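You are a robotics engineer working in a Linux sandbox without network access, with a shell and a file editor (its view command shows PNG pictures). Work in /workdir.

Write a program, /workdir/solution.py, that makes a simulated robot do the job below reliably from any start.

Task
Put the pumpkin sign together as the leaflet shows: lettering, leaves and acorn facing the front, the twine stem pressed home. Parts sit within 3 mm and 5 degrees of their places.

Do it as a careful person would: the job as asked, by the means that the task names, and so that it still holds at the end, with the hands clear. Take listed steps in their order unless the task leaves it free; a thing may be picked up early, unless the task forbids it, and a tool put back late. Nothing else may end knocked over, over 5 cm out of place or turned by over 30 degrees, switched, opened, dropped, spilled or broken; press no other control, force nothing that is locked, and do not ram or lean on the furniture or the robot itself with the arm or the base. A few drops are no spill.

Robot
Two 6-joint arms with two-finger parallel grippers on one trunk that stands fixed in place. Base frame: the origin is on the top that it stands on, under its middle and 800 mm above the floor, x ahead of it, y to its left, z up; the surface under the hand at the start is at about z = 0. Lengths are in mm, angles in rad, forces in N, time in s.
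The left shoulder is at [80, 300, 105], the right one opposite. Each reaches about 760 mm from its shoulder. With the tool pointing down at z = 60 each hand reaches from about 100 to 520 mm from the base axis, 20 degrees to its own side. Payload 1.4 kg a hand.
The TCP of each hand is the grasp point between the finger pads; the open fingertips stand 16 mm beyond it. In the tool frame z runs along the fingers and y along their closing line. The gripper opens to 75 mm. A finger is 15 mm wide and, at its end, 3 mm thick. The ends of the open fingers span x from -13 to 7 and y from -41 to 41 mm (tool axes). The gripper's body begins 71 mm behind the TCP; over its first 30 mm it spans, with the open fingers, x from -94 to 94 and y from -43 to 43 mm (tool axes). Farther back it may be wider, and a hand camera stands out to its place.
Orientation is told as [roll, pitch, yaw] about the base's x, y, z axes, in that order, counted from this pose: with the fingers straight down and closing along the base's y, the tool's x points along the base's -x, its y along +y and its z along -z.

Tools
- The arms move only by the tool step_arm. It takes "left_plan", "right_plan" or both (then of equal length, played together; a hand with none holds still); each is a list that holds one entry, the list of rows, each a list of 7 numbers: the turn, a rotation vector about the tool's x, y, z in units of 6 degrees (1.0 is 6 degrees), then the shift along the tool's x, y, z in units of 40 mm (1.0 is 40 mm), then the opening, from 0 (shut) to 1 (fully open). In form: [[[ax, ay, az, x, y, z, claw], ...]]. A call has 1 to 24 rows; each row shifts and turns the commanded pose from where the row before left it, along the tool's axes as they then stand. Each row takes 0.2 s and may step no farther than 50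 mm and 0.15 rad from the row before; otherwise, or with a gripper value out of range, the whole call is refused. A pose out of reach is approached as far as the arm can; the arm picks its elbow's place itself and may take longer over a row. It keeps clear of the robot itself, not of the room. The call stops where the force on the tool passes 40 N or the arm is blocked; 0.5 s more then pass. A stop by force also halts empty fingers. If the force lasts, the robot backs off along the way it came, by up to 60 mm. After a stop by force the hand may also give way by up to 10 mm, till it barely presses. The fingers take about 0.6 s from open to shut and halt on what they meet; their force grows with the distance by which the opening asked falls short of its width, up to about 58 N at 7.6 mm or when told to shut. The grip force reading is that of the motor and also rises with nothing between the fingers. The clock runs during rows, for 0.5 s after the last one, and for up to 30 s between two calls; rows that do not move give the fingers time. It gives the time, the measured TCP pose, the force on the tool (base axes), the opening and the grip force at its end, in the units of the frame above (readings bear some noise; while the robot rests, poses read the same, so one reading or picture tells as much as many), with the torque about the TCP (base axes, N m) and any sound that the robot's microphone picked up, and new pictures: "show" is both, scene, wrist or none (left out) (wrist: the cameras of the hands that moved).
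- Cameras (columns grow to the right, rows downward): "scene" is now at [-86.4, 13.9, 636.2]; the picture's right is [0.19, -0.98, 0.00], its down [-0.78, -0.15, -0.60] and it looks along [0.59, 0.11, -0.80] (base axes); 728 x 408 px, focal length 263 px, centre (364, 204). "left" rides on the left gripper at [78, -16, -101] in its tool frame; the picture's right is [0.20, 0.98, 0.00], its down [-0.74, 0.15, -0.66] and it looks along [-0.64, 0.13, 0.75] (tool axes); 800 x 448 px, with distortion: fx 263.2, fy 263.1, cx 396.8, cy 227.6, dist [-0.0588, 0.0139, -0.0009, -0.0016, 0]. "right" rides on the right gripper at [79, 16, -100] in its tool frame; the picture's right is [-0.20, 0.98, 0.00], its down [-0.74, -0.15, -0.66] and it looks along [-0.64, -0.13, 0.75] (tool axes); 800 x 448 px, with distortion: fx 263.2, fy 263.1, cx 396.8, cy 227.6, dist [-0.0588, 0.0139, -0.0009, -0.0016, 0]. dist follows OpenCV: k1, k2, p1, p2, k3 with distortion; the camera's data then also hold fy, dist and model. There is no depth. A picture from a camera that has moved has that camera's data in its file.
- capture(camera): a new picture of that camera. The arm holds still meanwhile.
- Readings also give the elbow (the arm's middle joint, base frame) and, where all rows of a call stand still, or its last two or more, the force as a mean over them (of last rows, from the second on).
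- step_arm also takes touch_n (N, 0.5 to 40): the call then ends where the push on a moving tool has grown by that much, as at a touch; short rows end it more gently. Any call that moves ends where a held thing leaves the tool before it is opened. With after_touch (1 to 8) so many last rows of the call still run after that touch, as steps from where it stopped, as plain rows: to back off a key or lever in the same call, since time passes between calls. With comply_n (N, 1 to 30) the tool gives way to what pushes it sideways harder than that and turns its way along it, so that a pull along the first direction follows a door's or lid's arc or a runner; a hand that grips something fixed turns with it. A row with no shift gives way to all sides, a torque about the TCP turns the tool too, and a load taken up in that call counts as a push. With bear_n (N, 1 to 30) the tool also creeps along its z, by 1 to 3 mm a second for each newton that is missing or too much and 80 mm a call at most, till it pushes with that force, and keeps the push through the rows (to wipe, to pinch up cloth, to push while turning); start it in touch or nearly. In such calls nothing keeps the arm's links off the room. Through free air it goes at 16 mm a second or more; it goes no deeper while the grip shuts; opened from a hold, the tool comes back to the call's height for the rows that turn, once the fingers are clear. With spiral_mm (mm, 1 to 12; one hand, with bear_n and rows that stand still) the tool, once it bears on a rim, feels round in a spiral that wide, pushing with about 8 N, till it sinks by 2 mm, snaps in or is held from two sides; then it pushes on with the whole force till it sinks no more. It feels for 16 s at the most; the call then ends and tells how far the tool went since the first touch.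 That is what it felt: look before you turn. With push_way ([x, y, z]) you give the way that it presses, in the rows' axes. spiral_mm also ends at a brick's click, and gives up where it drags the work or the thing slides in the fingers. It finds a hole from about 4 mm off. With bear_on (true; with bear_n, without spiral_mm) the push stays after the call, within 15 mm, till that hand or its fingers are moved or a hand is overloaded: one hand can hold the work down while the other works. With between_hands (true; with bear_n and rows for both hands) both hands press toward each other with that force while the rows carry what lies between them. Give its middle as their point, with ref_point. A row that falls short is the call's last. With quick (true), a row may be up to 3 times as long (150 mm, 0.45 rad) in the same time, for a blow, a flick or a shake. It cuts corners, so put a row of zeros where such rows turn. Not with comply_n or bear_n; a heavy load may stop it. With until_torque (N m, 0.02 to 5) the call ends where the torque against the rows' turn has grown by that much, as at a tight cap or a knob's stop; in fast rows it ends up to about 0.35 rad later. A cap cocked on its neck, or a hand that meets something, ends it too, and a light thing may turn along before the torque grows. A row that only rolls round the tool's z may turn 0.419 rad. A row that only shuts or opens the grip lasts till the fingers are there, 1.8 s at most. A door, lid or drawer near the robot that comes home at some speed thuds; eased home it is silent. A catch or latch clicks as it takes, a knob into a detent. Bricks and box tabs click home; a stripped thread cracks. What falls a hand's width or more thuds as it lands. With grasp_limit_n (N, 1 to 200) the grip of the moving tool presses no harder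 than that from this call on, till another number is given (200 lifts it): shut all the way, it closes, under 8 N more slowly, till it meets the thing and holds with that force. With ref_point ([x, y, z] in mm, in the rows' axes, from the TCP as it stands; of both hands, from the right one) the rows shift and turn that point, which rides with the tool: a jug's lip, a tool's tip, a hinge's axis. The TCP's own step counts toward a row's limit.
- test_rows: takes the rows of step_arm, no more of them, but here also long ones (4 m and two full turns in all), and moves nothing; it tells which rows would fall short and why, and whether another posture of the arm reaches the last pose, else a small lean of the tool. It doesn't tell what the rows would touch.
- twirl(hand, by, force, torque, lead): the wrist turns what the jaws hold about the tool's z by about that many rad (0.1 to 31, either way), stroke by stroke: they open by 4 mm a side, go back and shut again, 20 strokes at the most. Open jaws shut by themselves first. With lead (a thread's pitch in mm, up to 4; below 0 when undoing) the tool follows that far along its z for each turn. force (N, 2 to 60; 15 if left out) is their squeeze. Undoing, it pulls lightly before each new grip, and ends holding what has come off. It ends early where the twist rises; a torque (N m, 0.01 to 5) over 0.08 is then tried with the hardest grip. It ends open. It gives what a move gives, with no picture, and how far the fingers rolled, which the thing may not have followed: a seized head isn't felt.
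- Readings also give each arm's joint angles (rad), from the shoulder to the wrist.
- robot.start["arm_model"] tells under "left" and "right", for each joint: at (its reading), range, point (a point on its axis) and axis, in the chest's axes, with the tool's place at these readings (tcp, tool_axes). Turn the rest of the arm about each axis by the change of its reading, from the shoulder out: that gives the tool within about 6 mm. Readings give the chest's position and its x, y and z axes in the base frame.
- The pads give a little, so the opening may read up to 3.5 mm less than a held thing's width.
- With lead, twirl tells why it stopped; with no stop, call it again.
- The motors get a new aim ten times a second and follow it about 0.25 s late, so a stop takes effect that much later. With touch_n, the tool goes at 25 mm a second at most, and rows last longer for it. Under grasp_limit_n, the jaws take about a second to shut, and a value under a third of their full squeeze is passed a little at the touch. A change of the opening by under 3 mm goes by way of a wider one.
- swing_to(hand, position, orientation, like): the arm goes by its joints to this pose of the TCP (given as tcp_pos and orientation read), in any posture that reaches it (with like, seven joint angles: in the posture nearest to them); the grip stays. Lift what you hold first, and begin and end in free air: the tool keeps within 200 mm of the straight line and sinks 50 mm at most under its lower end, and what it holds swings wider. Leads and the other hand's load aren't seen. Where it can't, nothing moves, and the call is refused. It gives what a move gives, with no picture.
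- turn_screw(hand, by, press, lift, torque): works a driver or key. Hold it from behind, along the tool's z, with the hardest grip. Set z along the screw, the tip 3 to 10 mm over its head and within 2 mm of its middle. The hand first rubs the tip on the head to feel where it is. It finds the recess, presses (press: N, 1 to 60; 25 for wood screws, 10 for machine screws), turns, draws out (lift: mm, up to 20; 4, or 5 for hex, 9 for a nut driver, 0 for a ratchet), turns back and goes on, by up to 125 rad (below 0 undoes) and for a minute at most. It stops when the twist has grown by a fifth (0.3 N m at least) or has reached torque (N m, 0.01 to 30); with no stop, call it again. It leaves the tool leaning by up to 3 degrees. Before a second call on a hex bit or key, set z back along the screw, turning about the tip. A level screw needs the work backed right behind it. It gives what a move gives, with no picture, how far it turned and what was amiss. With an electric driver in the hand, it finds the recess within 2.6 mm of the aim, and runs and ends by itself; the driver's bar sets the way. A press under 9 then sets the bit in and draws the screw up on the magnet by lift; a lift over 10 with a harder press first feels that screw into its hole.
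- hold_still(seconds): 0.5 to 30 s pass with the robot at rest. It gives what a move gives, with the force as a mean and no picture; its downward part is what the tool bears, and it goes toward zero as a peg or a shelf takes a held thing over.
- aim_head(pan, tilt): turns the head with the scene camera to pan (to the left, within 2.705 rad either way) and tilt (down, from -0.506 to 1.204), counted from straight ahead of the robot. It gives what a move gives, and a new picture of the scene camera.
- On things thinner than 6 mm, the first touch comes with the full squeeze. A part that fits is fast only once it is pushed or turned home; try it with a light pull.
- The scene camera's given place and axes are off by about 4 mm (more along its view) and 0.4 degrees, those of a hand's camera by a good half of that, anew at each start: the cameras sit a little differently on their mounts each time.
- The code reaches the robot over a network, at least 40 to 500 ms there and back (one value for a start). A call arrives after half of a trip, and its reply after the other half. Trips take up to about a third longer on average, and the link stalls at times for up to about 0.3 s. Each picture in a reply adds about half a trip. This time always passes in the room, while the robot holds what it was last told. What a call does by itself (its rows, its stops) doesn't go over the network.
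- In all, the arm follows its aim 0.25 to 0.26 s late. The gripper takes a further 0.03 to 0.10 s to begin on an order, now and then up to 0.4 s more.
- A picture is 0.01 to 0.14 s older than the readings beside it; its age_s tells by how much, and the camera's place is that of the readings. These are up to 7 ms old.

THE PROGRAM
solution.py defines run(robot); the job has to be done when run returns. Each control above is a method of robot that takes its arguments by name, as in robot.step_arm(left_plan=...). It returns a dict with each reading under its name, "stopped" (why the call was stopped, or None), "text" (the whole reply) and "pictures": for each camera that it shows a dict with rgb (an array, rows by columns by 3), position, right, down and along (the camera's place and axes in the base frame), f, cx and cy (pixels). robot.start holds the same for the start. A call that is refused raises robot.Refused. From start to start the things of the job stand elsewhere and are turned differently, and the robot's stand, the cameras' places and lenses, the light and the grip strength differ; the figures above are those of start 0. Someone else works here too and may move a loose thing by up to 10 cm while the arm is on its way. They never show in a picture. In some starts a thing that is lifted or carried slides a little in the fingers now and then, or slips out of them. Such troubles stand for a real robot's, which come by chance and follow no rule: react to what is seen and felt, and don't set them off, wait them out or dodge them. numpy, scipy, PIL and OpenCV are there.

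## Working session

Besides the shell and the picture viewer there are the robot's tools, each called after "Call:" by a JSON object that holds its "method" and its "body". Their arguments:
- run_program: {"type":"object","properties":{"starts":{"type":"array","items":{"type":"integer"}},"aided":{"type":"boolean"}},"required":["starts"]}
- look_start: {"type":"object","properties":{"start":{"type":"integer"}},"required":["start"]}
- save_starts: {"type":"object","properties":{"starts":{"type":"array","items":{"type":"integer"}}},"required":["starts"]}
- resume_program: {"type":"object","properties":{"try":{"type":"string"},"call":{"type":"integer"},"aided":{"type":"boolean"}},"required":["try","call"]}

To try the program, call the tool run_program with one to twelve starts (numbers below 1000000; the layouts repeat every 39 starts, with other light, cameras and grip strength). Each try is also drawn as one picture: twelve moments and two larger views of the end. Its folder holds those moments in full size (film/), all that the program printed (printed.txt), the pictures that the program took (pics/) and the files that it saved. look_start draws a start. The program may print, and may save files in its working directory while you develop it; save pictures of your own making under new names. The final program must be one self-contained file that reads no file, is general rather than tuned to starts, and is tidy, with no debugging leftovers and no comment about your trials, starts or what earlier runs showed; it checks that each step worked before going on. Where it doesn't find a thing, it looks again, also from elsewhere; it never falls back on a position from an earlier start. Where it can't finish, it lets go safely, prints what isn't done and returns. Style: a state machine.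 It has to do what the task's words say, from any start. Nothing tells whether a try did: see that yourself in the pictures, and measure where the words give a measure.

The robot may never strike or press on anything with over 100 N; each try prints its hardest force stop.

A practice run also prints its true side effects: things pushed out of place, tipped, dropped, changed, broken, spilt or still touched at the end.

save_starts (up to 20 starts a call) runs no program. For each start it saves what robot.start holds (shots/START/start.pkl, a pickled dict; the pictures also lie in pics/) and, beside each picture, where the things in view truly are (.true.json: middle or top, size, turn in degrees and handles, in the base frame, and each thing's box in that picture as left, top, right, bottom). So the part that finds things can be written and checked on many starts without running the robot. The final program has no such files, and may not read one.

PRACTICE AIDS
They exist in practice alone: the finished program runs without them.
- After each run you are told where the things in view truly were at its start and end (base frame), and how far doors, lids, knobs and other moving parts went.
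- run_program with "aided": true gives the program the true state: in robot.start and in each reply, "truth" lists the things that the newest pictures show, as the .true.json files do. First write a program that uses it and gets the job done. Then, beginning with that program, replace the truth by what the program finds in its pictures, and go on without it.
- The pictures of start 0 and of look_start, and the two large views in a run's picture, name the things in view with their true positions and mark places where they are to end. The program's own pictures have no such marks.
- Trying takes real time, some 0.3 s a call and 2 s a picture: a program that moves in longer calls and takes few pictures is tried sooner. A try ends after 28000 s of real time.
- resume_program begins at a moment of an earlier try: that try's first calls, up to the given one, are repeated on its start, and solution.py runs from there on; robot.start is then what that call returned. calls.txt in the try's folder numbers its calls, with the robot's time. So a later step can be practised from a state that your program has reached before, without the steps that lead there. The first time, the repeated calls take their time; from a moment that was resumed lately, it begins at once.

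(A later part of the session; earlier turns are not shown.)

```bash
cd /workdir && ls && wc -l src/*.py && cat src/00* src/10* && cat dev/tail.py dev/build.sh
```

```text
dev
mont.py
pics
runs
sheet.py
shots
solution.py
src
src_016
src_017
start0
tab.py
v
     9 src/00_head.py
   186 src/10_geometry.py
    82 src/20_mesh.py
   174 src/30_shapes.py
   113 src/40_belief.py
   351 src/50_vision.py
   191 src/60_arm.py
   196 src/70_room.py
   186 src/75_grasps.py
   151 src/80_eyes.py
   257 src/85_hands.py
   306 src/90_job.py
  2202 total
import itertools
import math
from collections import Counter
from typing import NamedTuple

import cv2
import numpy as np
from scipy.linalg import block_diag
from scipy.spatial.transform import Rotation


# ---------------------------------------------------------------- geometry

X, Y, Z = np.eye(3)
FINGERS_DOWN = np.diag([-1.0, 1.0, -1.0])


def unit(v):
    v = np.asarray(v, float)
    return v / (np.linalg.norm(v, axis=-1, keepdims=True) + 1e-12)


def rot(vector):
    """Rotation matrices of rotation vectors."""
    return Rotation.from_rotvec(np.array(vector, float)).as_matrix()


def rotvec(R):
    return Rotation.from_matrix(R).as_rotvec()


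def spin(axis, angle):
    """Rotations about a coordinate axis (0, 1 or 2), for an array of angles."""
    angle = np.asarray(angle, float)
    i, j = (axis + 1) % 3, (axis + 2) % 3
    R = np.zeros(angle.shape + (3, 3))
    R[..., axis, axis] = 1
    R[..., i, i] = R[..., j, j] = np.cos(angle)
    R[..., j, i] = np.sin(angle)
    R[..., i, j] = -np.sin(angle)
    return R


def frame(R=np.eye(3), p=(0, 0, 0)):
    """Homogeneous transform(s) from rotation(s) and position(s)."""
    R, p = np.asarray(R, float), np.asarray(p, float)
    T = np.zeros(np.broadcast_shapes(R.shape[:-2], p.shape[:-1]) + (4, 4))
    T[..., :3, :3], T[..., :3, 3], T[..., 3, 3] = R, p, 1
    return T


def shift(x=0.0, y=0.0, z=0.0):
    return frame(p=(x, y, z))


def turned(axis, angle):
    return frame(spin(axis, angle))


def upright(x, y, z, yaw):
    return frame(spin(2, yaw), np.stack(np.broadcast_arrays(x, y, z), -1))


def inv(T):
    R = np.swapaxes(T[..., :3, :3], -1, -2)
    return frame(R, -(R @ T[..., :3, 3:])[..., 0])


def carry(T, points):
    """Points taken through transform(s) T."""
    points = np.asarray(points, float)
    place = T[..., :3, 3] if points.ndim == 1 else T[..., None, :3, 3]
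    return points @ np.swapaxes(T[..., :3, :3], -1, -2) + place


def nudge(d):
    """The transform(s) of a small step: three shifts, then a rotation vector."""
    d = np.asarray(d, float)
    return frame(rot(d[..., 3:]), d[..., :3])


def step_between(A, B):
    """The step d for which A @ nudge(d) is B."""
    D = inv(A) @ B
    return np.r_[D[:3, 3], rotvec(D[:3, :3])]


def adjoint(T):
    """Takes a small step in T's own axes to the same step in its parent's axes."""
    R = T[:3, :3]
    return np.block([[R, np.cross(T[:3, 3], R.T).T], [np.zeros((3, 3)), R]])


def blend(A, B, count):
    """Poses on the straight way from A (left out) to B."""
    d = step_between(A, B)
    return np.array([A @ nudge(d * t) for t in np.arange(1, count + 1) / count])


def yaw_of(T):
    return math.atan2(T[1, 0], T[0, 0])


def wrap(angle):
    return (angle + math.pi) % (2 * math.pi) - math.pi


def angle_between(a, b):
    return np.arccos(np.clip(np.sum(unit(a) * unit(b), -1), -1, 1))


def grid(*axes):
    """All combinations of the values, as one flat array for each axis."""
    return [a.ravel() for a in np.meshgrid(*axes, indexing="ij")]


class Kinematics:
    """One arm: turret, shoulder, elbow, wrist pitch, wrist yaw and roll."""

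    def __init__(self, model, chest):
        joints = [0, 1, 3, 4, 5, 6]
        point = np.array(model["point"])[joints] + chest
        at = np.array(model["at"])[joints]
        tcp, axes = np.array(model["tcp"]) + chest, np.array(model["tool_axes"])
        self.base, self.tilt = np.r_[point[0, :2], point[1, 2]], np.eye(3)
        self.offset = np.linalg.norm((point[1] - point[0])[:2])
        self.upper = np.linalg.norm(point[2] - point[1])
        self.fore = np.linalg.norm(point[3] - point[2])
        self.crook = at[1] + at[2] - math.acos((point[3] - point[2])[2] / self.fore)
        knuckle = point[5] + axes[2] * ((point[4] - point[5]) @ axes[2])
        self.hand = axes @ (tcp - knuckle)
        self.link = np.linalg.norm(knuckle - point[3])
        limits = np.array(model["range"])[joints]
        limits[0] = -2.4, 2.4
        limits[2, 0] = self.crook + 0.1
        limits[4] -= math.pi / 2
        self.low, self.high = limits.T

    def chain(self, q):
        """Tool pose(s), the joints' places and their axes."""
        q = np.asarray(q, float)
        turret = self.tilt @ spin(2, q[..., 0])

        def leaning(angle):
            return np.sin(angle)[..., None] * turret[..., 0] + np.cos(angle)[..., None] * turret[..., 2]

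        shoulder = self.base + self.offset * turret[..., 0]
        elbow = shoulder + self.upper * leaning(q[..., 1])
        wrist = elbow + self.fore * leaning(q[..., 1] + q[..., 2] - self.crook)
        pitched = turret @ spin(1, q[..., 1:4].sum(-1))
        knuckle = wrist + self.link * pitched[..., 2]
        R = pitched @ spin(0, q[..., 4]) @ spin(2, q[..., 5])
        places = np.stack([0 * shoulder + self.base, shoulder, elbow, wrist, knuckle, knuckle], -2)
        axes = np.stack([turret[..., 2]] + [turret[..., 1]] * 3 + [pitched[..., 0], R[..., 2]], -2)
        return frame(R, knuckle + R @ self.hand), places, axes

    def forward(self, q):
        return self.chain(q)[0]

    def jacobian(self, q):
        """The tool's step, in its own axes, for each joint's turn."""
        T, places, axes = self.chain(q)
        R = T[:3, :3]
        return np.c_[np.cross(axes, T[:3, 3] - places) @ R, axes @ R].T

    def torques(self, q, point, lift):
        """The joints' torques with which a point of the tool pulls upwards with that force."""
        T, places, axes = self.chain(q)
        return np.cross(axes, carry(T, point)[..., None, :] - places)[..., 2] * lift

    def inverse(self, T):
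        """Joint angles for pose(s) T; a pose too far away gives a stretched elbow."""
        R = self.tilt.T @ T[..., :3, :3]
        knuckle = (T[..., :3, 3] - self.base) @ self.tilt - R @ self.hand
        turret = np.arctan2(knuckle[..., 1], knuckle[..., 0])
        local = spin(2, -turret) @ R
        pitch = np.arctan2(local[..., 0, 2], local[..., 2, 2]) % (2 * math.pi)
        side = -np.arcsin(np.clip(local[..., 1, 2], -1, 1))
        roll = np.arctan2(local[..., 1, 0], local[..., 1, 1])
        out = np.hypot(knuckle[..., 0], knuckle[..., 1]) - self.offset - self.link * np.sin(pitch)
        up = knuckle[..., 2] - self.link * np.cos(pitch)
        bend = np.arccos(np.clip((out ** 2 + up ** 2 - self.upper ** 2 - self.fore ** 2)
                                 / (2 * self.upper * self.fore), -1, 1))
        lean = np.arctan2(out, up) - np.arctan2(self.fore * np.sin(bend),
                                                self.upper + self.fore * np.cos(bend))
        elbow = bend + self.crook
        return np.stack([turret, lean, elbow, pitch - lean - elbow, side, roll], -1)

    def within_range(self, q):
        return np.clip(q, self.low + 0.015, self.high - 0.015)

    def slack(self, q):
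        """How far the posture is from the nearest joint limit or the stretched elbow."""
        ends = np.minimum(q - self.low, self.high - q).min(-1)
        return np.minimum(ends, q[..., 2] - self.low[2] - 0.1)


# ================= dev only
import pickle, time, traceback, io, base64, zlib, sys
np.set_printoptions(suppress=True,linewidth=190,precision=2)
T0=time.time(); CLOCK=[0,0]; LOGF=[]; SPENT={}
def log(*a):
    if not LOGF: LOGF.append(open('log.txt','w'))
    print('%4d %3d'%tuple(CLOCK),*[round(float(x),2) if isinstance(x,(float,np.floating)) else x for x in a],file=LOGF[0],flush=True)
class Log:
    def __init__(s,r): s.r=r; s.start=r.start; s.Refused=r.Refused; s.pic=None; s.calls=[]
    def __getattr__(s,n):
        f=getattr(s.r,n)
        def g(**k):
            t0=time.time(); CLOCK[0]+=1; r=f(**k); SPENT[n]=SPENT.get(n,0)+time.time()-t0; CLOCK[1]=r.get('t',CLOCK[1]); s.last=r
            if n=='capture': s.pic=r['pictures'][k['camera']]
            else: s.calls.append((CLOCK[0],n,k,{a:b for a,b in r.items() if a not in('pictures','truth')}))
            if r.get('stopped') or r.get('heard') or 'out of reach' in r.get('text',''): log('!!',r.get('stopped'),r.get('heard'),'out of reach' in r.get('text',''))
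            return r
        return g
_look=Eyes.look; LOOKS=[]
def look(self,arm=None,*args,**kw):
    before={t:t.seen_from(arm)[0] for t in self.things.values() if t.known}
    v=_look(self,arm,*args,**kw); n=len(LOOKS)
    state=dict(cov=self.belief.cov.astype('f4'),cam=v.camera.name,wood=v.camera.wood,camlocal=v.camera.local,things={k:(t.known,t.parent and t.parent.name,t.local,t.play) for k,t in self.things.items()},arms=[(a.angles,a.offsets,a.stance,a.width) for a in self.room.arms],pic={k:x for k,x in self.robot.pic.items() if k!='rgb'},jpg=cv2.imencode('.png',self.robot.pic['rgb'])[1],call=CLOCK[0])
    LOOKS.append(state)
    log('   look',n,v.camera.name,' '.join('%s:%.2f/%.2f/%.1f'%(t.name[:5].strip(),s.support,s.rating/s.length,np.linalg.norm(carry(before[t],t.shape.middle)-carry(t.seen_from(arm)[0],t.shape.middle))) for t,s in v.seen.items() if t in before),'MISSED '+','.join(t.name for t in v.missed) if v.missed else '')
    return v
Eyes.look=look
class Keeper(pickle.Pickler):
    def persistent_id(s,o):
        if isinstance(o,Log): return 'robot'
        if isinstance(o,type) and globals().get(o.__name__) is o: return o.__name__
        if isinstance(o,Mesh): return next(k for k,v in globals().items() if v is o)
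def checkpoint(job,state):
    log('STATE',state.__name__,job.part and job.part.name)
    f=io.BytesIO(); Keeper(f).dump((job,state.__name__,list(CLOCK))); open('ck%d_%s.bin'%(CLOCK[0],state.__name__),'wb').write(zlib.compress(f.getvalue()))
def run(robot):
    robot=Log(robot); first=()
    if 'RESUME' in globals():
        u=pickle.Unpickler(io.BytesIO(zlib.decompress(base64.b64decode(RESUME)))); u.persistent_load=lambda k:robot if k=='robot' else globals()[k]
        job,name,CLOCK[:]=u.load(); first=(getattr(job,name),); robot.start=None
    else: job=Job(robot)
    try: job.run(*first)
    except Exception: traceback.print_exc(file=sys.stdout); log(traceback.format_exc())
    finally:
        pickle.dump((robot.start,LOOKS,robot.calls),open('looks.pkl','wb')); print('real %.0f cpu %.0f'%(time.time()-T0,time.process_time()),{k:round(v) for k,v in SPENT.items()})
cd /workdir; cat src/*.py dev/tail.py > solution.py
if [ -n "$1" ]; then f=$(ls runs/$1*/ck$2_*.bin | head -1); echo $f; echo "RESUME='$(base64 -w0 $f)'" >> solution.py; fi
python -c "import solution"
```

```bash
cd /workdir && cat src/60* src/70*
```

```text
# ---------------------------------------------------------------- the arms

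FULL_OPENING = 75.0


class Trouble(Exception):
    """A step did not work; the state machine takes stock and tries again."""


class Arm(Body):
    """One arm. Poses and joint angles are true ones, except the readings and the aim."""

    # How far the joints may be from their readings (rad): for good, and changing with the posture.
    OFFSETS, STANCE = np.array([0.005, 0.007, 0.007, 0.045, 0.03, 0.045]), 0.002
    # How far the motors give way under a torque, and how far the joints do unknown to the motors (rad per N mm).
    GIVE, FLEX = 1e-3 / np.array([80, 80, 80, 10, 10, 10]), 1e-6 * np.array([0, 1, 1, 8, 13, 0])

    def __init__(self, robot, belief, name):
        start = robot.start
        self.robot, self.name, self.side = robot, name, 1 if name == "left" else -1
        self.nominal, self.kinematics = (Kinematics(start["arm_model"][name], start["chest position"]) for _ in range(2))
        self.offsets, self.stance, self.lead, self.droop = np.zeros((4, 6))
        self.friction = np.array([5, 8, 9, 7, 8, 6]) / 1000
        super().__init__(belief, None, None, np.diag(self.OFFSETS ** 2))
        self.stance_slot = belief.reserve(np.eye(6) * self.STANCE ** 2, self.correct_stance)
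        self.mount_slot = belief.reserve(sigmas(15, 0.005), self.correct_mount)
        self.correct_mount(np.array([0, 0, 0, 0, -0.012, 0]))
        self.angles, self.load, self.grasp, self.bound_for = None, None, None, ()
        self.effort, self.heard, self.stirred = (np.zeros(3), 0.0), "", True
        self.read(start)
        self.aim, self.opening = self.reading, min(self.width, FULL_OPENING)
        self.assume(self.reading, sigmas(4, 1))

    def correct(self, step):
        self.offsets = self.offsets + step
        self.kinematics.low = self.nominal.low + np.maximum(self.offsets, 0)
        self.kinematics.high = self.nominal.high + np.minimum(self.offsets, 0)

    def correct_stance(self, step):
        self.stance = self.stance + step

    def correct_mount(self, step):
        self.kinematics.base = self.kinematics.base + step[:3]
        self.kinematics.tilt = rot(step[3:]) @ self.kinematics.tilt

    def errors(self, q):
        """How far the joints are from their readings in posture(s) q."""
        torques = self.nominal.torques(q, HAND_MIDDLE, HAND_WEIGHT)
        if self.load:
            torques += self.nominal.torques(q, self.effort[0], max(self.effort[1], 0))
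        return self.offsets + self.stance - self.FLEX * torques

    def joints(self):
        return self.angles + self.errors(self.angles)

    def pose(self):
        return self.kinematics.forward(self.joints())

    def sway(self):
        rows, q = self.belief.rows, self.joints()
        mount = adjoint(inv(self.kinematics.forward(q)) @ frame(p=self.kinematics.base)) @ rows(self.mount_slot)
        return mount + self.kinematics.jacobian(q) @ (rows(self.slot) + rows(self.stance_slot))

    def read(self, reply):
        """Takes in a reply; the part of the joints' errors that depends on the posture fades."""
        R = Rotation.from_euler("xyz", reply[self.name + "_orientation"]).as_matrix()
        self.reading = frame(R @ FINGERS_DOWN, reply[self.name + "_tcp_pos"])
        self.width = reply[self.name + "_width"]
        self.force = np.array(reply[self.name + "_wrist_force"])
        self.heard += str(reply.get("heard") or "")
        angles = self.nominal.inverse(self.reading)
        if self.angles is not None:
            kept = math.exp(-np.abs(angles - self.angles).max() / 0.3)
            self.shake(kept, self.STANCE * math.sqrt(1 - kept ** 2))
        self.angles = angles

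    def shake(self, kept, sigma):
        self.stance = self.stance * kept
        self.belief.redefine(self.stance_slot, kept * self.belief.rows(self.stance_slot), np.eye(6) * sigma ** 2)

    def aim_for(self, q):
        """The command for posture(s) q; the soft joints are led so as to exert the effort."""
        q = q - self.errors(q) + self.lead + self.GIVE * self.nominal.torques(q, *self.effort)
        return self.nominal.forward(self.nominal.within_range(q))

    def exert(self, point, lift):
        """From now on a point of the tool pulls upwards with that force, or pushes if it is negative."""
        self.shake(1, 0.0004 * abs(lift - self.effort[1]))
        self.effort = point, lift

    def drive(self, aims, pace=1.0, **options):
        """Takes the commanded pose through the aims. Raises Trouble unless the calls run to their end."""
        rows, self.stirred = [], True
        for aim in aims:
            step = step_between(self.aim, aim)
            count = int(max(np.linalg.norm(step[:3]) / 45, np.linalg.norm(step[3:]) / 0.14) / pace) + 1
            for pose in blend(self.aim, aim, count):
                step = step_between(self.aim, pose)
                rows.append(np.r_[step[3:] / math.radians(6), step[:3] / 40, self.opening / FULL_OPENING].tolist())
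                self.aim = pose
        for first in range(0, len(rows), 24):
            try:
                reply = self.robot.step_arm(**{self.name + "_plan": [rows[first:first + 24]]}, **options)
                stop = reply["stopped"] or ("out of reach" if "out of reach" in reply["text"] else None)
            except self.robot.Refused as refusal:
                reply, stop = self.robot.hold_still(seconds=0.5), refusal
            self.read(reply)
            if stop:
                self.aim = self.reading
                raise Trouble(f"the {self.name} arm was stopped: {stop}")
            self.check_load()

    def holds(self, grasp):
        return max(grasp.width - 6, 0.8) < self.width < grasp.width + 6

    def check_load(self):
        if self.load and not self.holds(self.grasp):
            raise Trouble(f"the {self.load.name} has slipped from the {self.name} hand")

    def follow(self, path):
        """Goes through free air along a row of postures."""
        aims = []
        for a, b in zip(path, path[1:]):
            self.lead = self.droop + self.friction * np.clip((b - a) / 0.05, -0.7, 0.7)
            aims += list(self.aim_for(np.linspace(a, b, int(np.abs(b - a).max() / 0.07) + 2)[1:]))
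        self.drive(aims, 0.7 if self.load else 1.0)

    def slide(self, T, urge=0.0, pace=0.3):
        """Goes straight to the pose T, each joint led by as much as its friction holds it back."""
        goal = self.kinematics.inverse(T)
        self.lead = self.droop + self.friction * np.clip((goal - self.joints()) / 0.003, -1, 1) + urge
        self.drive([self.aim_for(goal)], pace)

    def settle(self, T, point=(0, 0, 0), within=1.0, slack=0.0, tries=6):
        """Repeats a slide through free air until a point of the tool is where T has it.

        It may end too high by slack. The slides tell how far each joint droops and sticks.
        """
        goal, urge = self.kinematics.inverse(T), np.zeros(6)
        for attempt in range(tries):
            before = self.joints()
            self.slide(T, urge)
            error, moved = goal - self.joints(), self.joints() - before
            way = np.sign(moved) * (np.abs(moved) > 0.004) * (moved * (goal - before) > 0)
            news = np.clip(self.lead + error - self.droop - way * self.friction, -0.01, 0.01) * np.abs(way)
            self.droop = self.droop + 0.25 * news
            self.friction = np.clip(self.friction + 0.15 * way * news, 0.002, 0.02)
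            urge = np.where(error * (goal - before) > 0, np.clip(urge + 0.6 * error, -0.03, 0.03), 0)
            miss = carry(self.pose(), point) - carry(T, point)
            if attempt and np.linalg.norm(miss) > 10:
                raise Trouble(f"something is in the way of the {self.name} hand")
            miss[2] -= np.clip(miss[2], 0, slack)
            if np.linalg.norm(miss) < within and np.linalg.norm(step_between(self.pose(), T)[3:]) < 0.015 * within + 0.008:
                break
        log("      settle", attempt + 1, within, carry(self.pose(), point) - carry(T, point))

    def way_up(self):
        """Postures that lift the hand straight out of whatever is around it."""
        T, path = self.pose(), [self.joints()]
        out = unit((T[:3, 3] - self.kinematics.base) * (1, 1, 0))
        leans = rot(np.outer(np.arange(0, 1.2, 0.05), np.cross(out, Z)))
        for share in np.linspace(0.2, 1, 5):
            q = self.kinematics.inverse(frame(leans @ T[:3, :3], T[:3, 3] + 190 * share * Z - 30 * share ** 2 * out))
            path += list(q[self.kinematics.slack(q) > 0.1][:1])
        return path

    def grip(self, opening):
        """Opens or shuts the fingers and waits for them."""
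        if opening != self.opening:
            self.opening = opening
            self.drive([self.aim] * (2 if opening else 4))

    def balls(self, q, opening):
        """Balls that cover the arm in posture(s) q: centres, radii and how many are of the upper arm."""
        T, places, axes = self.kinematics.chain(q)
        base, shoulder, elbow, wrist, knuckle = (places[..., k, :] for k in range(5))
        crook = elbow + 55 * unit(np.cross(wrist - elbow, axes[..., 2, :]))
        links = [(base - 60 * Z, 52), (shoulder, 56)]
        links += [(shoulder + (elbow - shoulder) * share, 44) for share in (0.25, 0.5, 0.75)]
        links += [(elbow, 58)] + [(crook + (wrist - crook) * share, 42) for share in (0.05, 0.3, 0.55, 0.8, 1)]
        links += [((wrist + knuckle) / 2, 42), (knuckle, 44)]
        hand = self.hand_balls(opening)
        centres = np.concatenate([np.stack([place for place, _ in links], -2), carry(T, hand[:, :3])], -2)
        return centres, np.r_[[radius for _, radius in links], hand[:, 3]]

    def hand_balls(self, opening, with_wrist=False):
        finger = FINGER_BALLS + (0, opening / 2, 0, 0)
        wrist = np.r_[-self.kinematics.hand, 50].reshape(1, 4)[:with_wrist]
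        return np.r_[wrist, [(87, -18 * self.side, -108, 24)], HAND_BALLS, finger, finger * (1, -1, 1, 1)]


# ---------------------------------------------------------------- keeping clear

ROOMY = 22.0
STOWED = np.array([0.6, -0.55, 1.45, 1.3, 0, 0])
NEVER = -math.inf


def best_first(merits, least=NEVER):
    return [k for k in np.argsort(-merits) if merits[k] > least]


def ranked(merits, least=NEVER):
    """The (row, column) of the merits above least, the best first."""
    return [divmod(k, merits.shape[1]) for k in best_first(merits.ravel(), least)]


def box_gaps(points, frames, halves):
    """Signed distance of each point from the nearest box."""
    back = inv(frames).astype(np.float32)
    flat = points.reshape(-1, 3).astype(np.float32)
    beyond = np.abs(back[:, :3, :3] @ flat.T + back[:, :3, 3:]) - halves[:, :, None].astype(np.float32)
    gaps = np.sqrt(np.square(np.maximum(beyond, 0)).sum(1)) + np.minimum(beyond.max(1), 0)
    return gaps.min(0).reshape(points.shape[:-1])


def ball_gaps(points, centres, radii):
    """Distance of each point from the nearest ball."""
    squares = (np.square(points).sum(-1)[..., None] + np.square(centres).sum(-1)[..., None, :]
               - 2 * points @ np.swapaxes(centres, -1, -2))
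    return (np.sqrt(np.maximum(squares, 0)) - radii).min(-1)


class Room:
    """The obstacles around the arms, and ways between them."""

    def __init__(self, arms, things, random):
        self.arms, self.things, self.random = arms, things, random

    def other(self, arm):
        return self.arms[self.arms[0] is arm]

    def bounds(self):
        """Frames and half sizes of the boxes that hem the work place in."""
        leaflet, rest = self.things["leaflet"], self.things["rest"]
        back = leaflet.pose()[0, 3] + 225 if leaflet.known else 640
        left = carry(rest.pose(), REST.points)[:, 1].max() + 25 if rest.known else 2000
        low, high = np.array([
            [(-160, -45, 0), (35, 45, 800)],                        # the head's post
            [(back, -2000, 0), (2000, 2000, 2000)],                 # glassware, wall and shelves
            [(170, left, 0), (back, 3000, 115)],                    # the crates beyond the rest
            [(200, left + 70, 0), (back, 3000, 155)],
            [(back - 290, left + 90, 0), (back, 3000, 300)],
        ], float).transpose(1, 0, 2)
        return frame(p=(low + high) / 2), (high - low) / 2

    def boxes(self, ignore=(), placed=None):
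        """The same for all obstacles; placed gives things other poses than they have."""
        poses = {thing: thing.pose() for thing in self.things.values() if thing.known} | (placed or {})
        frames, halves = ([each] for each in self.bounds())
        for thing, T in poses.items():
            if thing not in ignore:
                frames.append(T @ thing.shape.boxes)
                halves.append(thing.shape.halves)
        return np.concatenate(frames), np.concatenate(halves)

    def levels(self, thing):
        """The heights of the surfaces that a thing may lie on."""
        return (0.0, TRAY_TOP, FOOT_TOP) if thing.name in TRIMMINGS else (0.0,)

    def bears(self, thing, T, level):
        """Whether there is a surface at that height under the thing at T."""
        place = carry(T, HABITS[thing.name].anchor)
        for slab in (self.things[name] for name in ("tray", "rest", "foot") if thing.name in TRIMMINGS):
            beyond = np.max(np.abs(carry(inv(slab.pose()), place)[:2]) - slab.shape.points.max(0)[:2])
            if slab.known and beyond < (15 if level else -25):
                return abs(slab.shape.points[:, 2].max() - level) < 3
        return level == 0 and T[2, 3] >= 0

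    def gaps(self, arm, q, opening=None, placed=None, alone=False):
        """The distance of each of the arm's balls from anything, in posture(s) q.

        What it holds counts as part of it. With alone, neither that nor the other arm counts.
        """
        centres, radii = arm.balls(q, arm.width if opening is None else opening)
        other = self.other(arm)
        if arm.load and not alone:
            dots = carry(arm.kinematics.forward(q) @ arm.load.local, arm.load.shape.dots)
            centres, radii = np.concatenate([centres, dots], -2), np.r_[radii, np.ones(dots.shape[-2])]
        ignore = {arm.load, other.load if alone else None} - set(placed or ())
        gaps = np.minimum(box_gaps(centres, *self.boxes(ignore, placed)), centres[..., 2])
        if not alone:
            for posture in other.joints(), *other.bound_for:
                gaps = np.minimum(gaps, ball_gaps(centres, *other.balls(posture, other.width)))
        own = ball_gaps(centres[..., 11:, :], centres[..., :5, :], radii[:5] + 12)
        gaps[..., 11:] = np.minimum(gaps[..., 11:], own)
        return (gaps - radii)[..., 2:]

    def elbow_room(self, dots, ignore):
        """How far each set of points on the table is from the things and from the arms' bases."""
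        bases = np.array([arm.kinematics.base * (1, 1, 0) for arm in self.arms])
        return np.minimum(box_gaps(dots, *self.boxes(ignore)), ball_gaps(dots, bases, 75)).min(-1)

    def parkings(self, part, stances, site):
        """Poses in which a part lies on the open table, clear of the things and of the site."""
        right, left = self.things["tray"].middle()[1] - 150, min(self.things["rest"].middle()[1] + 60, 420)
        places = self.random.uniform((135, right, 0, -math.pi), (440, left, 0, math.pi), (3000, 4))
        stances = np.array([nearest_stance(T, np.eye(4), part.shape.middle) for T in stances])
        poses = upright(*places.T) @ self.random.choice(stances, len(places))
        dots = carry(poses, part.shape.dots)
        gaps = np.minimum(self.elbow_room(dots, (part,)), box_gaps(dots, site @ FOOT.boxes, FOOT.halves).min(1) - 15)
        return poses[np.argsort(-np.minimum(gaps, 40), kind="stable")[:np.sum(gaps > 20)]]

    def gap(self, arm, q):
        return self.gaps(arm, q).min(-1)

    def vias(self, arm, ends, count=400):
        """Postures between the two ends, or drawn back from them; those on the shortest way first."""
        share, spread = self.random.uniform(0, 1, (count, 1)).round(1), self.random.uniform(0.05, 0.6, (count, 1))
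        vias = ends[0] + share * (ends[1] - ends[0]) + (0, -0.25, -0.1, 0, 0, 0) + spread * self.random.normal(size=(count, 6))
        backs, ups = grid((0, 30, 70), (0, 25, 60, 110))
        poses = upright(0, 0, ups, 0 * ups) @ arm.kinematics.forward(ends)[:, None] @ upright(0, 0, -backs, 0 * backs)
        vias = np.r_[vias, arm.kinematics.inverse(poses).reshape(-1, 6), [STOWED * (arm.side, 1, 1, 1, 1, 1)]]
        vias = vias[arm.kinematics.slack(vias) > 0.06]
        return vias[np.argsort(np.linalg.norm(vias[:, None] - ends, axis=2).sum(1))]

    def route(self, arm, goal, berths=(ROOMY, 15, 9)):
        """A row of postures from the present one to goal, or None.

        It keeps the widest of the berths that it can; trees of free moves grow from both ends until they meet.
        """
        ends = np.array([arm.joints(), goal])
        leeway = self.gap(arm, ends) - 1.5

        def free(a, b):
            q = np.linspace(a, b, int(np.abs(b - a).max() / 0.04) + 3)[1:-1]
            need = np.minimum((leeway + 45 * np.abs(q[:, None] - ends).max(-1)).min(1), berth)
            return all(np.all(self.gap(arm, q[k::step]) > need[k::step]) for k, step in ((0, 5), (0, 1)))

        def branch(tree, via):
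            near = sorted(tree[1:], key=lambda path: np.abs(path[-1] - via).max())[:2]
            return next((path + [via] for path in tree[:1] + near if free(path[-1], via)), None)

        def shortened(path):
            for k in range(len(path) - 2, 0, -1):
                if free(path[k - 1], path[k + 1]):
                    del path[k]
            return path

        for berth in berths if arm.kinematics.slack(goal) > -0.02 and leeway[1] > -4 else ():
            if free(*ends):
                return list(ends)
            trees, vias = ([[ends[0]]], [[goal]]), self.vias(arm, ends)
            for via in vias[self.gap(arm, vias) > berth]:
                branches = [branch(tree, via) for tree in trees]
                if all(branches):
                    return shortened(branches[0] + branches[1][-2::-1])
                for tree, path in zip(trees, branches):
                    tree += [path] * bool(path)
        return None

    def travel(self, arm, goal):
        path = self.route(arm, goal)
        if not path:
            raise Trouble(f"the {arm.name} arm finds no free way")
        arm.follow(path)

    def vantages(self, camera, target, distance, side, about=(), floor=0, count=5000):
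        """Postures that show target from about that distance and that side, the best first.

        The things in about may stand in the line of sight; the hand stays above floor.
        """
        arm, random = camera.parent, self.random
        ways = unit(unit(side) + random.normal(size=(count, 3)) * random.uniform(0.05, 0.7, (count, 1)))
        spans = distance * random.uniform(0.85, 1.6, count)
        aside = random.uniform(-0.8, 0.8, count)
        rays = unit(np.c_[aside, 0.35 * np.abs(aside) - random.uniform(0.42, 0.55, count), np.ones(count)])
        across = unit(np.cross(ways, random.normal(size=(count, 3))))
        level = unit(np.cross(rays, Y))
        R = (np.stack([-ways, across, np.cross(-ways, across)], -1)
             @ np.stack([rays, level, np.cross(rays, level)], -2))
        eyes = target + ways * spans[:, None]
        q = arm.kinematics.inverse(frame(R, eyes) @ inv(camera.local))
        cost = angle_between(ways, side) + 1.5 * np.log(spans / distance) + 0.1 * np.abs(q - arm.joints()).sum(1)
        order = np.argsort(cost)
        order = order[arm.kinematics.slack(q[order]) > 0.12][:600]
        other = self.other(arm)
        sight = target + (eyes[order] - target)[:, None] * np.linspace(0.15, 1, 16)[:, None]
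        clear = np.minimum(box_gaps(sight, *self.boxes(about)),
                           ball_gaps(sight, *other.balls(other.joints(), other.width))).min(1) > 8
        centres, radii = arm.balls(q[order], arm.width)
        clear &= (centres[..., 2] - radii)[:, 6:].min(1) > floor + ROOMY
        gaps = self.gap(arm, q[order])
        merits = np.minimum(gaps - ROOMY - 6, 0) / 15 - cost[order]
        return q[order[best_first(np.where(clear & (gaps > 14), merits, NEVER))]]
```

```bash
cd /workdir && cat src/75* src/80*
```

```text
# ---------------------------------------------------------------- ways to hold things

APPROACH = 45.0
HANDOVER = 0.7


class Grasp(NamedTuple):
    """The tool's pose on a part, what speaks against it, the part's width there and the opening."""
    pose: np.ndarray
    cost: float
    width: float
    opening: float


def grasps(points, closing, along, beyond, costs, width, opening):
    """Grasps with the fingertips that far beyond the points, each with the hand both ways round."""
    points, closing, along = np.broadcast_arrays(points, closing, along)
    return [Grasp(T @ shift(-1, 0, beyond - 16), cost, width, opening) for way in (closing, -closing)
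            for T, cost in zip(frame(np.stack([np.cross(way, along), way, along], -1), points), costs)]


def downward(tilt):
    """Directions in the plane of the sign: straight down, leant towards +x by tilt."""
    return np.c_[np.sin(tilt), 0 * tilt, -np.cos(tilt)]


def foot_grasps():
    """One finger in the slot, the other outside."""
    wall, tilt = grid((-24.3, 24.3), np.linspace(-0.6, 0.6, 7))
    return grasps(np.c_[0 * wall, wall, 0 * wall + 22], Y, downward(tilt), 7, np.abs(tilt), 29.5, 42)


def board_grasps():
    x, z, tilt = grid(np.arange(-60, 61, 15), (95, 110, 122, 134), np.linspace(-1.5, 1.5, 21))
    return grasps(np.c_[x, 0 * x, z], Y, downward(tilt), 14, (x / 100) ** 2, 18, 54)


def round_grasps(height, tilts, beyond, width, opening, cost=0.0):
    """Grasps across a round part, from all sides."""
    turn, tilt = grid(np.arange(24) * math.pi / 12, tilts)
    R = spin(2, turn)
    along = (R @ downward(tilt)[..., None])[..., 0]
    costs = cost + 0.4 * np.abs(tilt - np.median(tilts))
    return grasps(height * Z, R[..., 1], along, beyond, costs, width, opening)


def leaf_grasps(side):
    """The leaves pinched flat."""
    bearing, lean = grid((0.15, 0.4, 0.65, 0.9), np.linspace(-1.2, 1.2, 13))
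    costs = 0.4 * lean ** 2 + 0.5 * np.abs(bearing - 0.4)
    return grasps(14 * Z - 39 * downward(-side * bearing), Y, downward(-side * (bearing + lean)), 5, costs, 5, 26)


# The grasps by which a part can be put in its place, and others that only serve to pick it up.
HOLDS = {"foot": foot_grasps(), "board": board_grasps(), "stem": round_grasps(27, np.linspace(0.2, 2, 10), 6.5, 20, 36),
         "acorn spray": leaf_grasps(-1), "leaf spray": leaf_grasps(1)}
BY_COLLAR = [grasp for height in (6.5, 2.5, -0.5) for grasp in
             round_grasps(height, np.linspace(0.8, 2.4, 9), 5, 15, 27, 0.4 - 0.06 * height)]
BY_PEG = round_grasps(-10, np.linspace(0.8, 2.8, 9), 3, 6, 18, 0.8)
BY_ENDS = [grasp for height in (8, 20, 38) for grasp in round_grasps(height, np.linspace(0.6, 2.7, 8), 5, 21, 33, 0.3)]
SNATCHES = {"foot": [], "board": [], "stem": BY_ENDS + BY_PEG,
            "acorn spray": BY_COLLAR + BY_PEG, "leaf spray": BY_COLLAR + BY_PEG}
RISE = {"foot": 15.0, "board": 27.0, "stem": 27.0, "acorn spray": 27.0, "leaf spray": 27.0}


class Planner:
    """Chooses hands and grasps for taking a part to one of its equally good goal poses.

    The scene gives the poses that other things will have by then.
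    """

    def __init__(self, room, part, goals, scene=()):
        self.room, self.part, self.goals, self.scene = room, part, goals, dict(scene)
        self.holds, self.options = HOLDS[part.name], HOLDS[part.name] + SNATCHES[part.name]
        self.placeable = {arm: self.placing(arm, self.holds).max(0) for arm in room.arms}
        self.passable = {}

    def merits(self, arm, T, options):
        """How good each grasp is on the part at T, from the approach to the lift; 3 at best."""
        tools, merits = T @ np.array([grasp.pose for grasp in options]), np.full(len(options), NEVER)
        q = arm.kinematics.inverse(np.array([tools, tools @ shift(z=-APPROACH / 2), tools @ shift(z=-APPROACH),
                                             shift(z=RISE[self.part.name]) @ tools]))
        slack = np.min(arm.kinematics.slack(q) + np.c_[[0, 0.03, 0.06, 0.02]], 0)
        far = np.maximum(np.linalg.norm((tools[:, :3, 3] - arm.kinematics.base)[:, :2], axis=1) - 470, 0) / 200
        openings = np.array([grasp.opening for grasp in options])
        for opening in set(openings[slack > 0.06]):
            able = (slack > 0.06) & (openings == opening)
            gaps = self.room.gaps(arm, q[:3, able], opening, self.scene | {self.part: T}, alone=True).min(0)
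            fingers, body = gaps[:, -2 * len(FINGER_BALLS):].min(1), gaps[:, :-2 * len(FINGER_BALLS)].min(1)
            merit = np.minimum(fingers / 3.5, 1) + np.minimum(body / 15, 1) + np.minimum(slack[able] / 0.25, 1)
            merits[able] = np.where((fingers > 0) & (body > 0), merit - far[able], NEVER)
        return merits

    def placing(self, arm, options):
        """The merit of each grasp at each goal."""
        return np.array([self.merits(arm, T, options) for T in self.goals])

    def picking(self, T):
        """The merit of each option on the part at T, one row for each arm; less for those like one that flopped."""
        merits = np.array([self.merits(arm, T, self.options) for arm in self.room.arms])
        tools = T @ np.array([grasp.pose for grasp in self.options])
        for arm, tool in self.part.flops:
            alike = np.linalg.norm((tools - tool)[:, :3] / (0.6, 0.6, 0.6, 40), axis=(1, 2)) < 1
            merits[self.room.arms.index(arm)] -= 0.5 * alike
        return merits - [grasp.cost for grasp in self.options]

    def best_pick(self, T, least=0.0):
        """The best (merit, arm, grasp) that leads from T to a goal, at once or by a handover, or None."""
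        arms, merits, best = self.room.arms, self.picking(T), None
        direct = merits[:, :len(self.holds)] + [self.placeable[arm] for arm in arms] - 3
        if direct.max() > least:
            hand, k = ranked(direct)[0]
            best, least = (direct.max(), arms[hand], self.holds[k]), direct.max()
        for hand, k in ranked(merits)[:300]:
            if merits[hand, k] - HANDOVER < least + 0.15 * bool(best) or self.part.name == "foot":
                break
            if (hand, k) not in self.passable:
                self.passable[hand, k] = next(self.meetings(arms[hand], self.options[k]), [NEVER])[0]
            merit = merits[hand, k] + self.passable[hand, k] - 3 - HANDOVER
            if merit > least:
                best, least = (merit, arms[hand], self.options[k]), merit
        return best

    def detour(self, places, beat):
        """The best (arm, grasp, place) for moving the part first, as things stand now, or None.

        The pick from the place must have more merit than beat.
        """
        arms, best, least, T = self.room.arms, None, NEVER, self.part.pose()
        mover = Planner(self.room, self.part, [T])
        merits = mover.picking(T)
        handy = np.zeros(len(places), bool)
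        for hand, k in ranked(merits, 0.6)[:8]:
            kinematics = arms[hand].kinematics
            handy |= kinematics.slack(kinematics.inverse(places @ self.options[k].pose)) > 0.12
        for tried, place in enumerate(places[handy][:70]):
            both = np.minimum(merits, mover.picking(place))
            onward = self.best_pick(place, beat) if both.max() > 0.6 else None
            if onward and both.max() + onward[0] > least:
                hand, k = ranked(both)[0]
                best, least = (arms[hand], self.options[k], place), both.max() + onward[0]
            if least > merits.max() + 2.5 - 0.03 * tried:
                break
        return best

    def meetings(self, giver, held, least=0.9):
        """Handovers from the grasp held, as (merit, the taker's grasp, the part's pose), the best first."""
        taker = self.room.other(giver)
        merits = self.placeable[taker] - [grasp.cost for grasp in self.holds]
        able = np.nonzero(merits > least)[0]
        if not len(able):
            return
        tools = np.array([self.holds[k].pose for k in able])
        theirs, mine = giver.hand_balls(held.opening, True), taker.hand_balls(self.holds[0].opening, True)
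        centres = carry(np.array([tools, tools @ shift(z=-APPROACH / 2)]), mine[:, :3])
        apart = (ball_gaps(centres, carry(held.pose, theirs[:, :3]), theirs[:, 3]) - mine[:, 3]).min((0, 2))
        merits = merits[able] + np.minimum(apart / 12, 1) - 1
        for k in best_first(np.where((apart > 3) & (merits > least), merits, NEVER))[:4]:
            for T in self.venues(giver, held, self.holds[able[k]])[:3]:
                yield merits[k], self.holds[able[k]], T

    def venues(self, giver, held, grasp, count=3000):
        """Poses of the part in free air that suit both hands' grasps, the best first."""
        taker, random = self.room.other(giver), self.room.random
        places = random.uniform((200, -130, 130), (400, 130, 420), (count, 3))
        poses = frame(Rotation.random(count, random).as_matrix(), places) @ frame(p=-held.pose[:3, 3])
        for rounds_left in (1, 0):
            ways = [arm.kinematics.inverse(np.array([poses @ tool, poses @ tool @ shift(z=-APPROACH)]))
                    for arm, tool in ((giver, held.pose), (taker, grasp.pose))]
            slack = np.minimum(giver.kinematics.slack(ways[0]), taker.kinematics.slack(ways[1])).min(0)
            best = np.argsort(-slack)[:150]
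            if rounds_left:
                poses = np.repeat(poses[best], 8, 0) @ nudge(random.normal(size=(1200, 6)) * ([15] * 3 + [0.2] * 3))
        poses, slack, ways = poses[best], slack[best], [q[:, best] for q in ways]
        if slack[0] < 0.15:
            return []
        whole = carry(poses, self.part.shape.dots)
        (mine, radii), (theirs, sizes) = giver.balls(ways[0][0], 40), taker.balls(ways[1][0], 40)
        gaps = [self.room.gaps(arm, q, 40, alone=True).min((0, 2)) for arm, q in zip((giver, taker), ways)]
        gaps += [np.minimum(box_gaps(whole, *self.room.boxes((self.part,))), whole[..., 2]).min(1),
                 (ball_gaps(mine[:, :13], theirs, sizes) - radii[:13]).min(1)]
        gap = np.min(gaps, 0)
        merits = np.minimum(slack, 0.5) + np.minimum(gap / 150, 0.3) - poses[:, 2, 3] / 2000
        return poses[best_first(np.where((slack > 0.15) & (gap > ROOMY), merits, NEVER))]


# ---------------------------------------------------------------- looking about

TILT = 0.97
FROM_ABOVE = (-0.5, 0, 1), (0.3, 0, 1)


class Eyes:
    """Takes the cameras to where they see things, and keeps the belief up to date."""

    def __init__(self, robot, belief, room):
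        self.robot, self.belief, self.room, self.things = robot, belief, room, room.things
        self.hands = {arm: Camera(belief, arm.name, robot.start["pictures"][arm.name], arm) for arm in room.arms}
        self.head, self.last_hand, self.qualities = None, None, Counter()

    def aim_head(self):
        self.head = Camera(self.belief, "scene", self.robot.aim_head(pan=0.0, tilt=TILT)["pictures"]["scene"])

    def look(self, arm=None):
        """A picture from a hand or, without one, from the head, checked against all known things."""
        if any(each.stirred for each in self.room.arms):
            reply, self.qualities = self.robot.hold_still(seconds=0.5), Counter()
            for each in self.room.arms:
                each.read(reply)
                each.stirred = False
                each.check_load()
        camera, self.last_hand = self.hands[arm] if arm else self.head, arm or self.last_hand
        view = View(camera, self.robot.capture(camera=camera.name)["pictures"][camera.name], self.room)
        for thing in self.things.values():
            near = np.linalg.norm(thing.middle() - camera.pose()[:3, 3]) < 280
            rival = self.qualities[thing] - 0.05
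            if not thing.known or (thing.name in TRIMMINGS and not near) or not view.follow(thing, thing.play, rival):
                continue
            if isinstance(thing.parent, Arm):
                view.follow(thing, 6 * thing.play, rival, 0.25)
            elif thing.parent is None and thing.name not in TRIMMINGS:
                view.discover(thing, self.near(view, thing, carry(thing.pose(), HABITS[thing.name].anchor), 130)[:2])
        self.qualities |= {thing: sighting.quality() for thing, sighting in view.seen.items()}
        return view

    @staticmethod
    def near(view, thing, place, within):
        """The spots of the thing's colour on rays that pass near a place."""
        spots, eye = view.spots(thing, 20), view.camera.pose()[:3, 3]
        return spots[np.linalg.norm(np.cross(unit(spots - eye), place - eye), axis=1) < within]

    def stow(self, arm):
        posture = STOWED * (arm.side, 1, 1, 1, 1, 1)
        if not arm.load and np.abs(arm.joints() - posture).max() > 0.1:
            self.room.travel(arm, posture)

    def station(self, arm, target, distance, sides, about=()):
        """Takes a hand's camera to where it sees target from one of the sides. Tells whether it could."""
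        floor = 0 if all(thing.known for thing in self.things.values()) else 55
        for side in sides:
            postures = self.room.vantages(self.hands[arm], target, distance, np.array(side), about, floor)
            for posture, berth in zip(postures, (ROOMY, ROOMY, 15, 15)):
                path = self.room.route(arm, posture, [berth])
                if path:
                    arm.follow(path)
                    arm.grip(0)
                    return True
        return False

    def visit(self, target, distance, sides, about=(), arms=None):
        """A view of target from the nearer hand that is free, or None."""
        for arm in sorted(arms or self.room.arms, key=lambda arm: arm.side * (40 - target[1])):
            if not arm.load:
                self.stow(self.room.other(arm))
                if self.station(arm, target, distance, sides, about):
                    return self.look(arm)
        return None

    def confirm(self, thing, arms=None):
        """Whether a close look from one side or another shows the thing where it is thought to be."""
        for sides in FROM_ABOVE, ((-0.4, 0.7, 1), (0.4, 0.7, 1)), ((-0.4, -0.7, 1), (0.4, -0.7, 1)):
            view = self.visit(thing.middle(), 175 if thing.name in TRIMMINGS else 260, sides, (thing, thing.parent), arms)
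            if view and thing in view.seen:
                return True
        return False

    def overviews(self, hints):
        """Views of the work place: from the head, then from the hands, of the hints and ever farther afield."""
        for arm in self.room.arms:
            self.stow(arm)
        yield self.look()
        tray = self.things["tray"]
        middle = tray.middle() if tray.known else np.array([300, -150, 0])
        stops = [(hint * (1, 1, 0), (-0.2, 0, 1)) for hint in hints]
        stops += [(middle + offset, side) for offset, side in (
            ((70, 0, 0), (-0.2, 0, 1)), ((120, -140, 0), (-0.3, 0.3, 1)), ((40, 170, 0), (-0.2, 0, 1)),
            ((-110, 0, 0), (0, 0.4, 1)), ((220, -90, 0), (-0.4, -0.4, 1)), ((60, 420, 0), (-0.4, -0.2, 1)),
            ((0, -190, 0), (-0.4, -0.3, 1)))]
        for place, side in stops:
            view = self.visit(place, 320, [side], (tray,))
            if view:
                yield view

    def find(self, things, hints=()):
        """Looks all over the work place for those of the things that are not known."""
        tried = {thing: [] for thing in things}
        for view in self.overviews(hints):
            leads = []
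            for thing in (thing for thing in things if not thing.known):
                if thing.name in TRIMMINGS:
                    leads += self.leads(view, thing)[:2]
                else:
                    view.discover(thing, view.spots(thing, 3))
            for _, place, thing in sorted(leads, key=lambda lead: -lead[0]):
                if not thing.known and all(np.linalg.norm((place - other)[:2]) > 25 for other in tried[thing]):
                    tried[thing].append(place)
                    self.inspect(thing, place)
            if all(thing.known for thing in things):
                return
        raise Trouble("not to be seen: " + ", ".join(thing.name for thing in things if not thing.known))

    @staticmethod
    def leads(view, thing):
        """Where a distant view suggests that a trimming lies: (likeness, place, thing), the best first."""
        leads = []
        for spot in view.spots(thing, 5):
            for sighting, _, _ in view.guesses(thing, [spot], 4)[:1]:
                if sighting.rating > 0.02 * sighting.length and sighting.share > 0.4:
                    place = carry(view.camera.pose() @ sighting.pose, HABITS[thing.name].anchor)
                    leads.append((sighting.rating / sighting.length, place, thing))
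        return sorted(leads, key=lambda lead: -lead[0])

    def inspect(self, thing, place):
        """Takes close-ups of a place until two in a row agree on how a trimming lies there."""
        tray, misses, thing.known = self.things["tray"], 0, False
        log("inspect", thing.name, place)
        for side in (-0.6, 0, 1), (-0.4, -0.7, 1), (-0.4, 0.7, 1), (0.1, 0, 1), (-1.2, 0, 1):
            before = thing.middle() if thing.known else None
            view = self.visit(place, 175, [side], (thing, tray))
            if view is None:
                continue
            if before is None:
                view.discover(thing, self.near(view, thing, place, 80)[:2])
            if thing not in view.seen:
                misses += 1
                if misses > 2 * thing.known + 1:
                    break
            elif before is not None and np.linalg.norm(before - thing.middle()) < 12:
                if self.room.bears(thing, thing.pose(), TRAY_TOP) and thing.middle()[2] > TRAY_TOP:
                    thing.fix_to(tray, sigmas(0.1, 0.001))
                return True
            else:
                place = thing.middle()
        thing.known = False
        return False
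```

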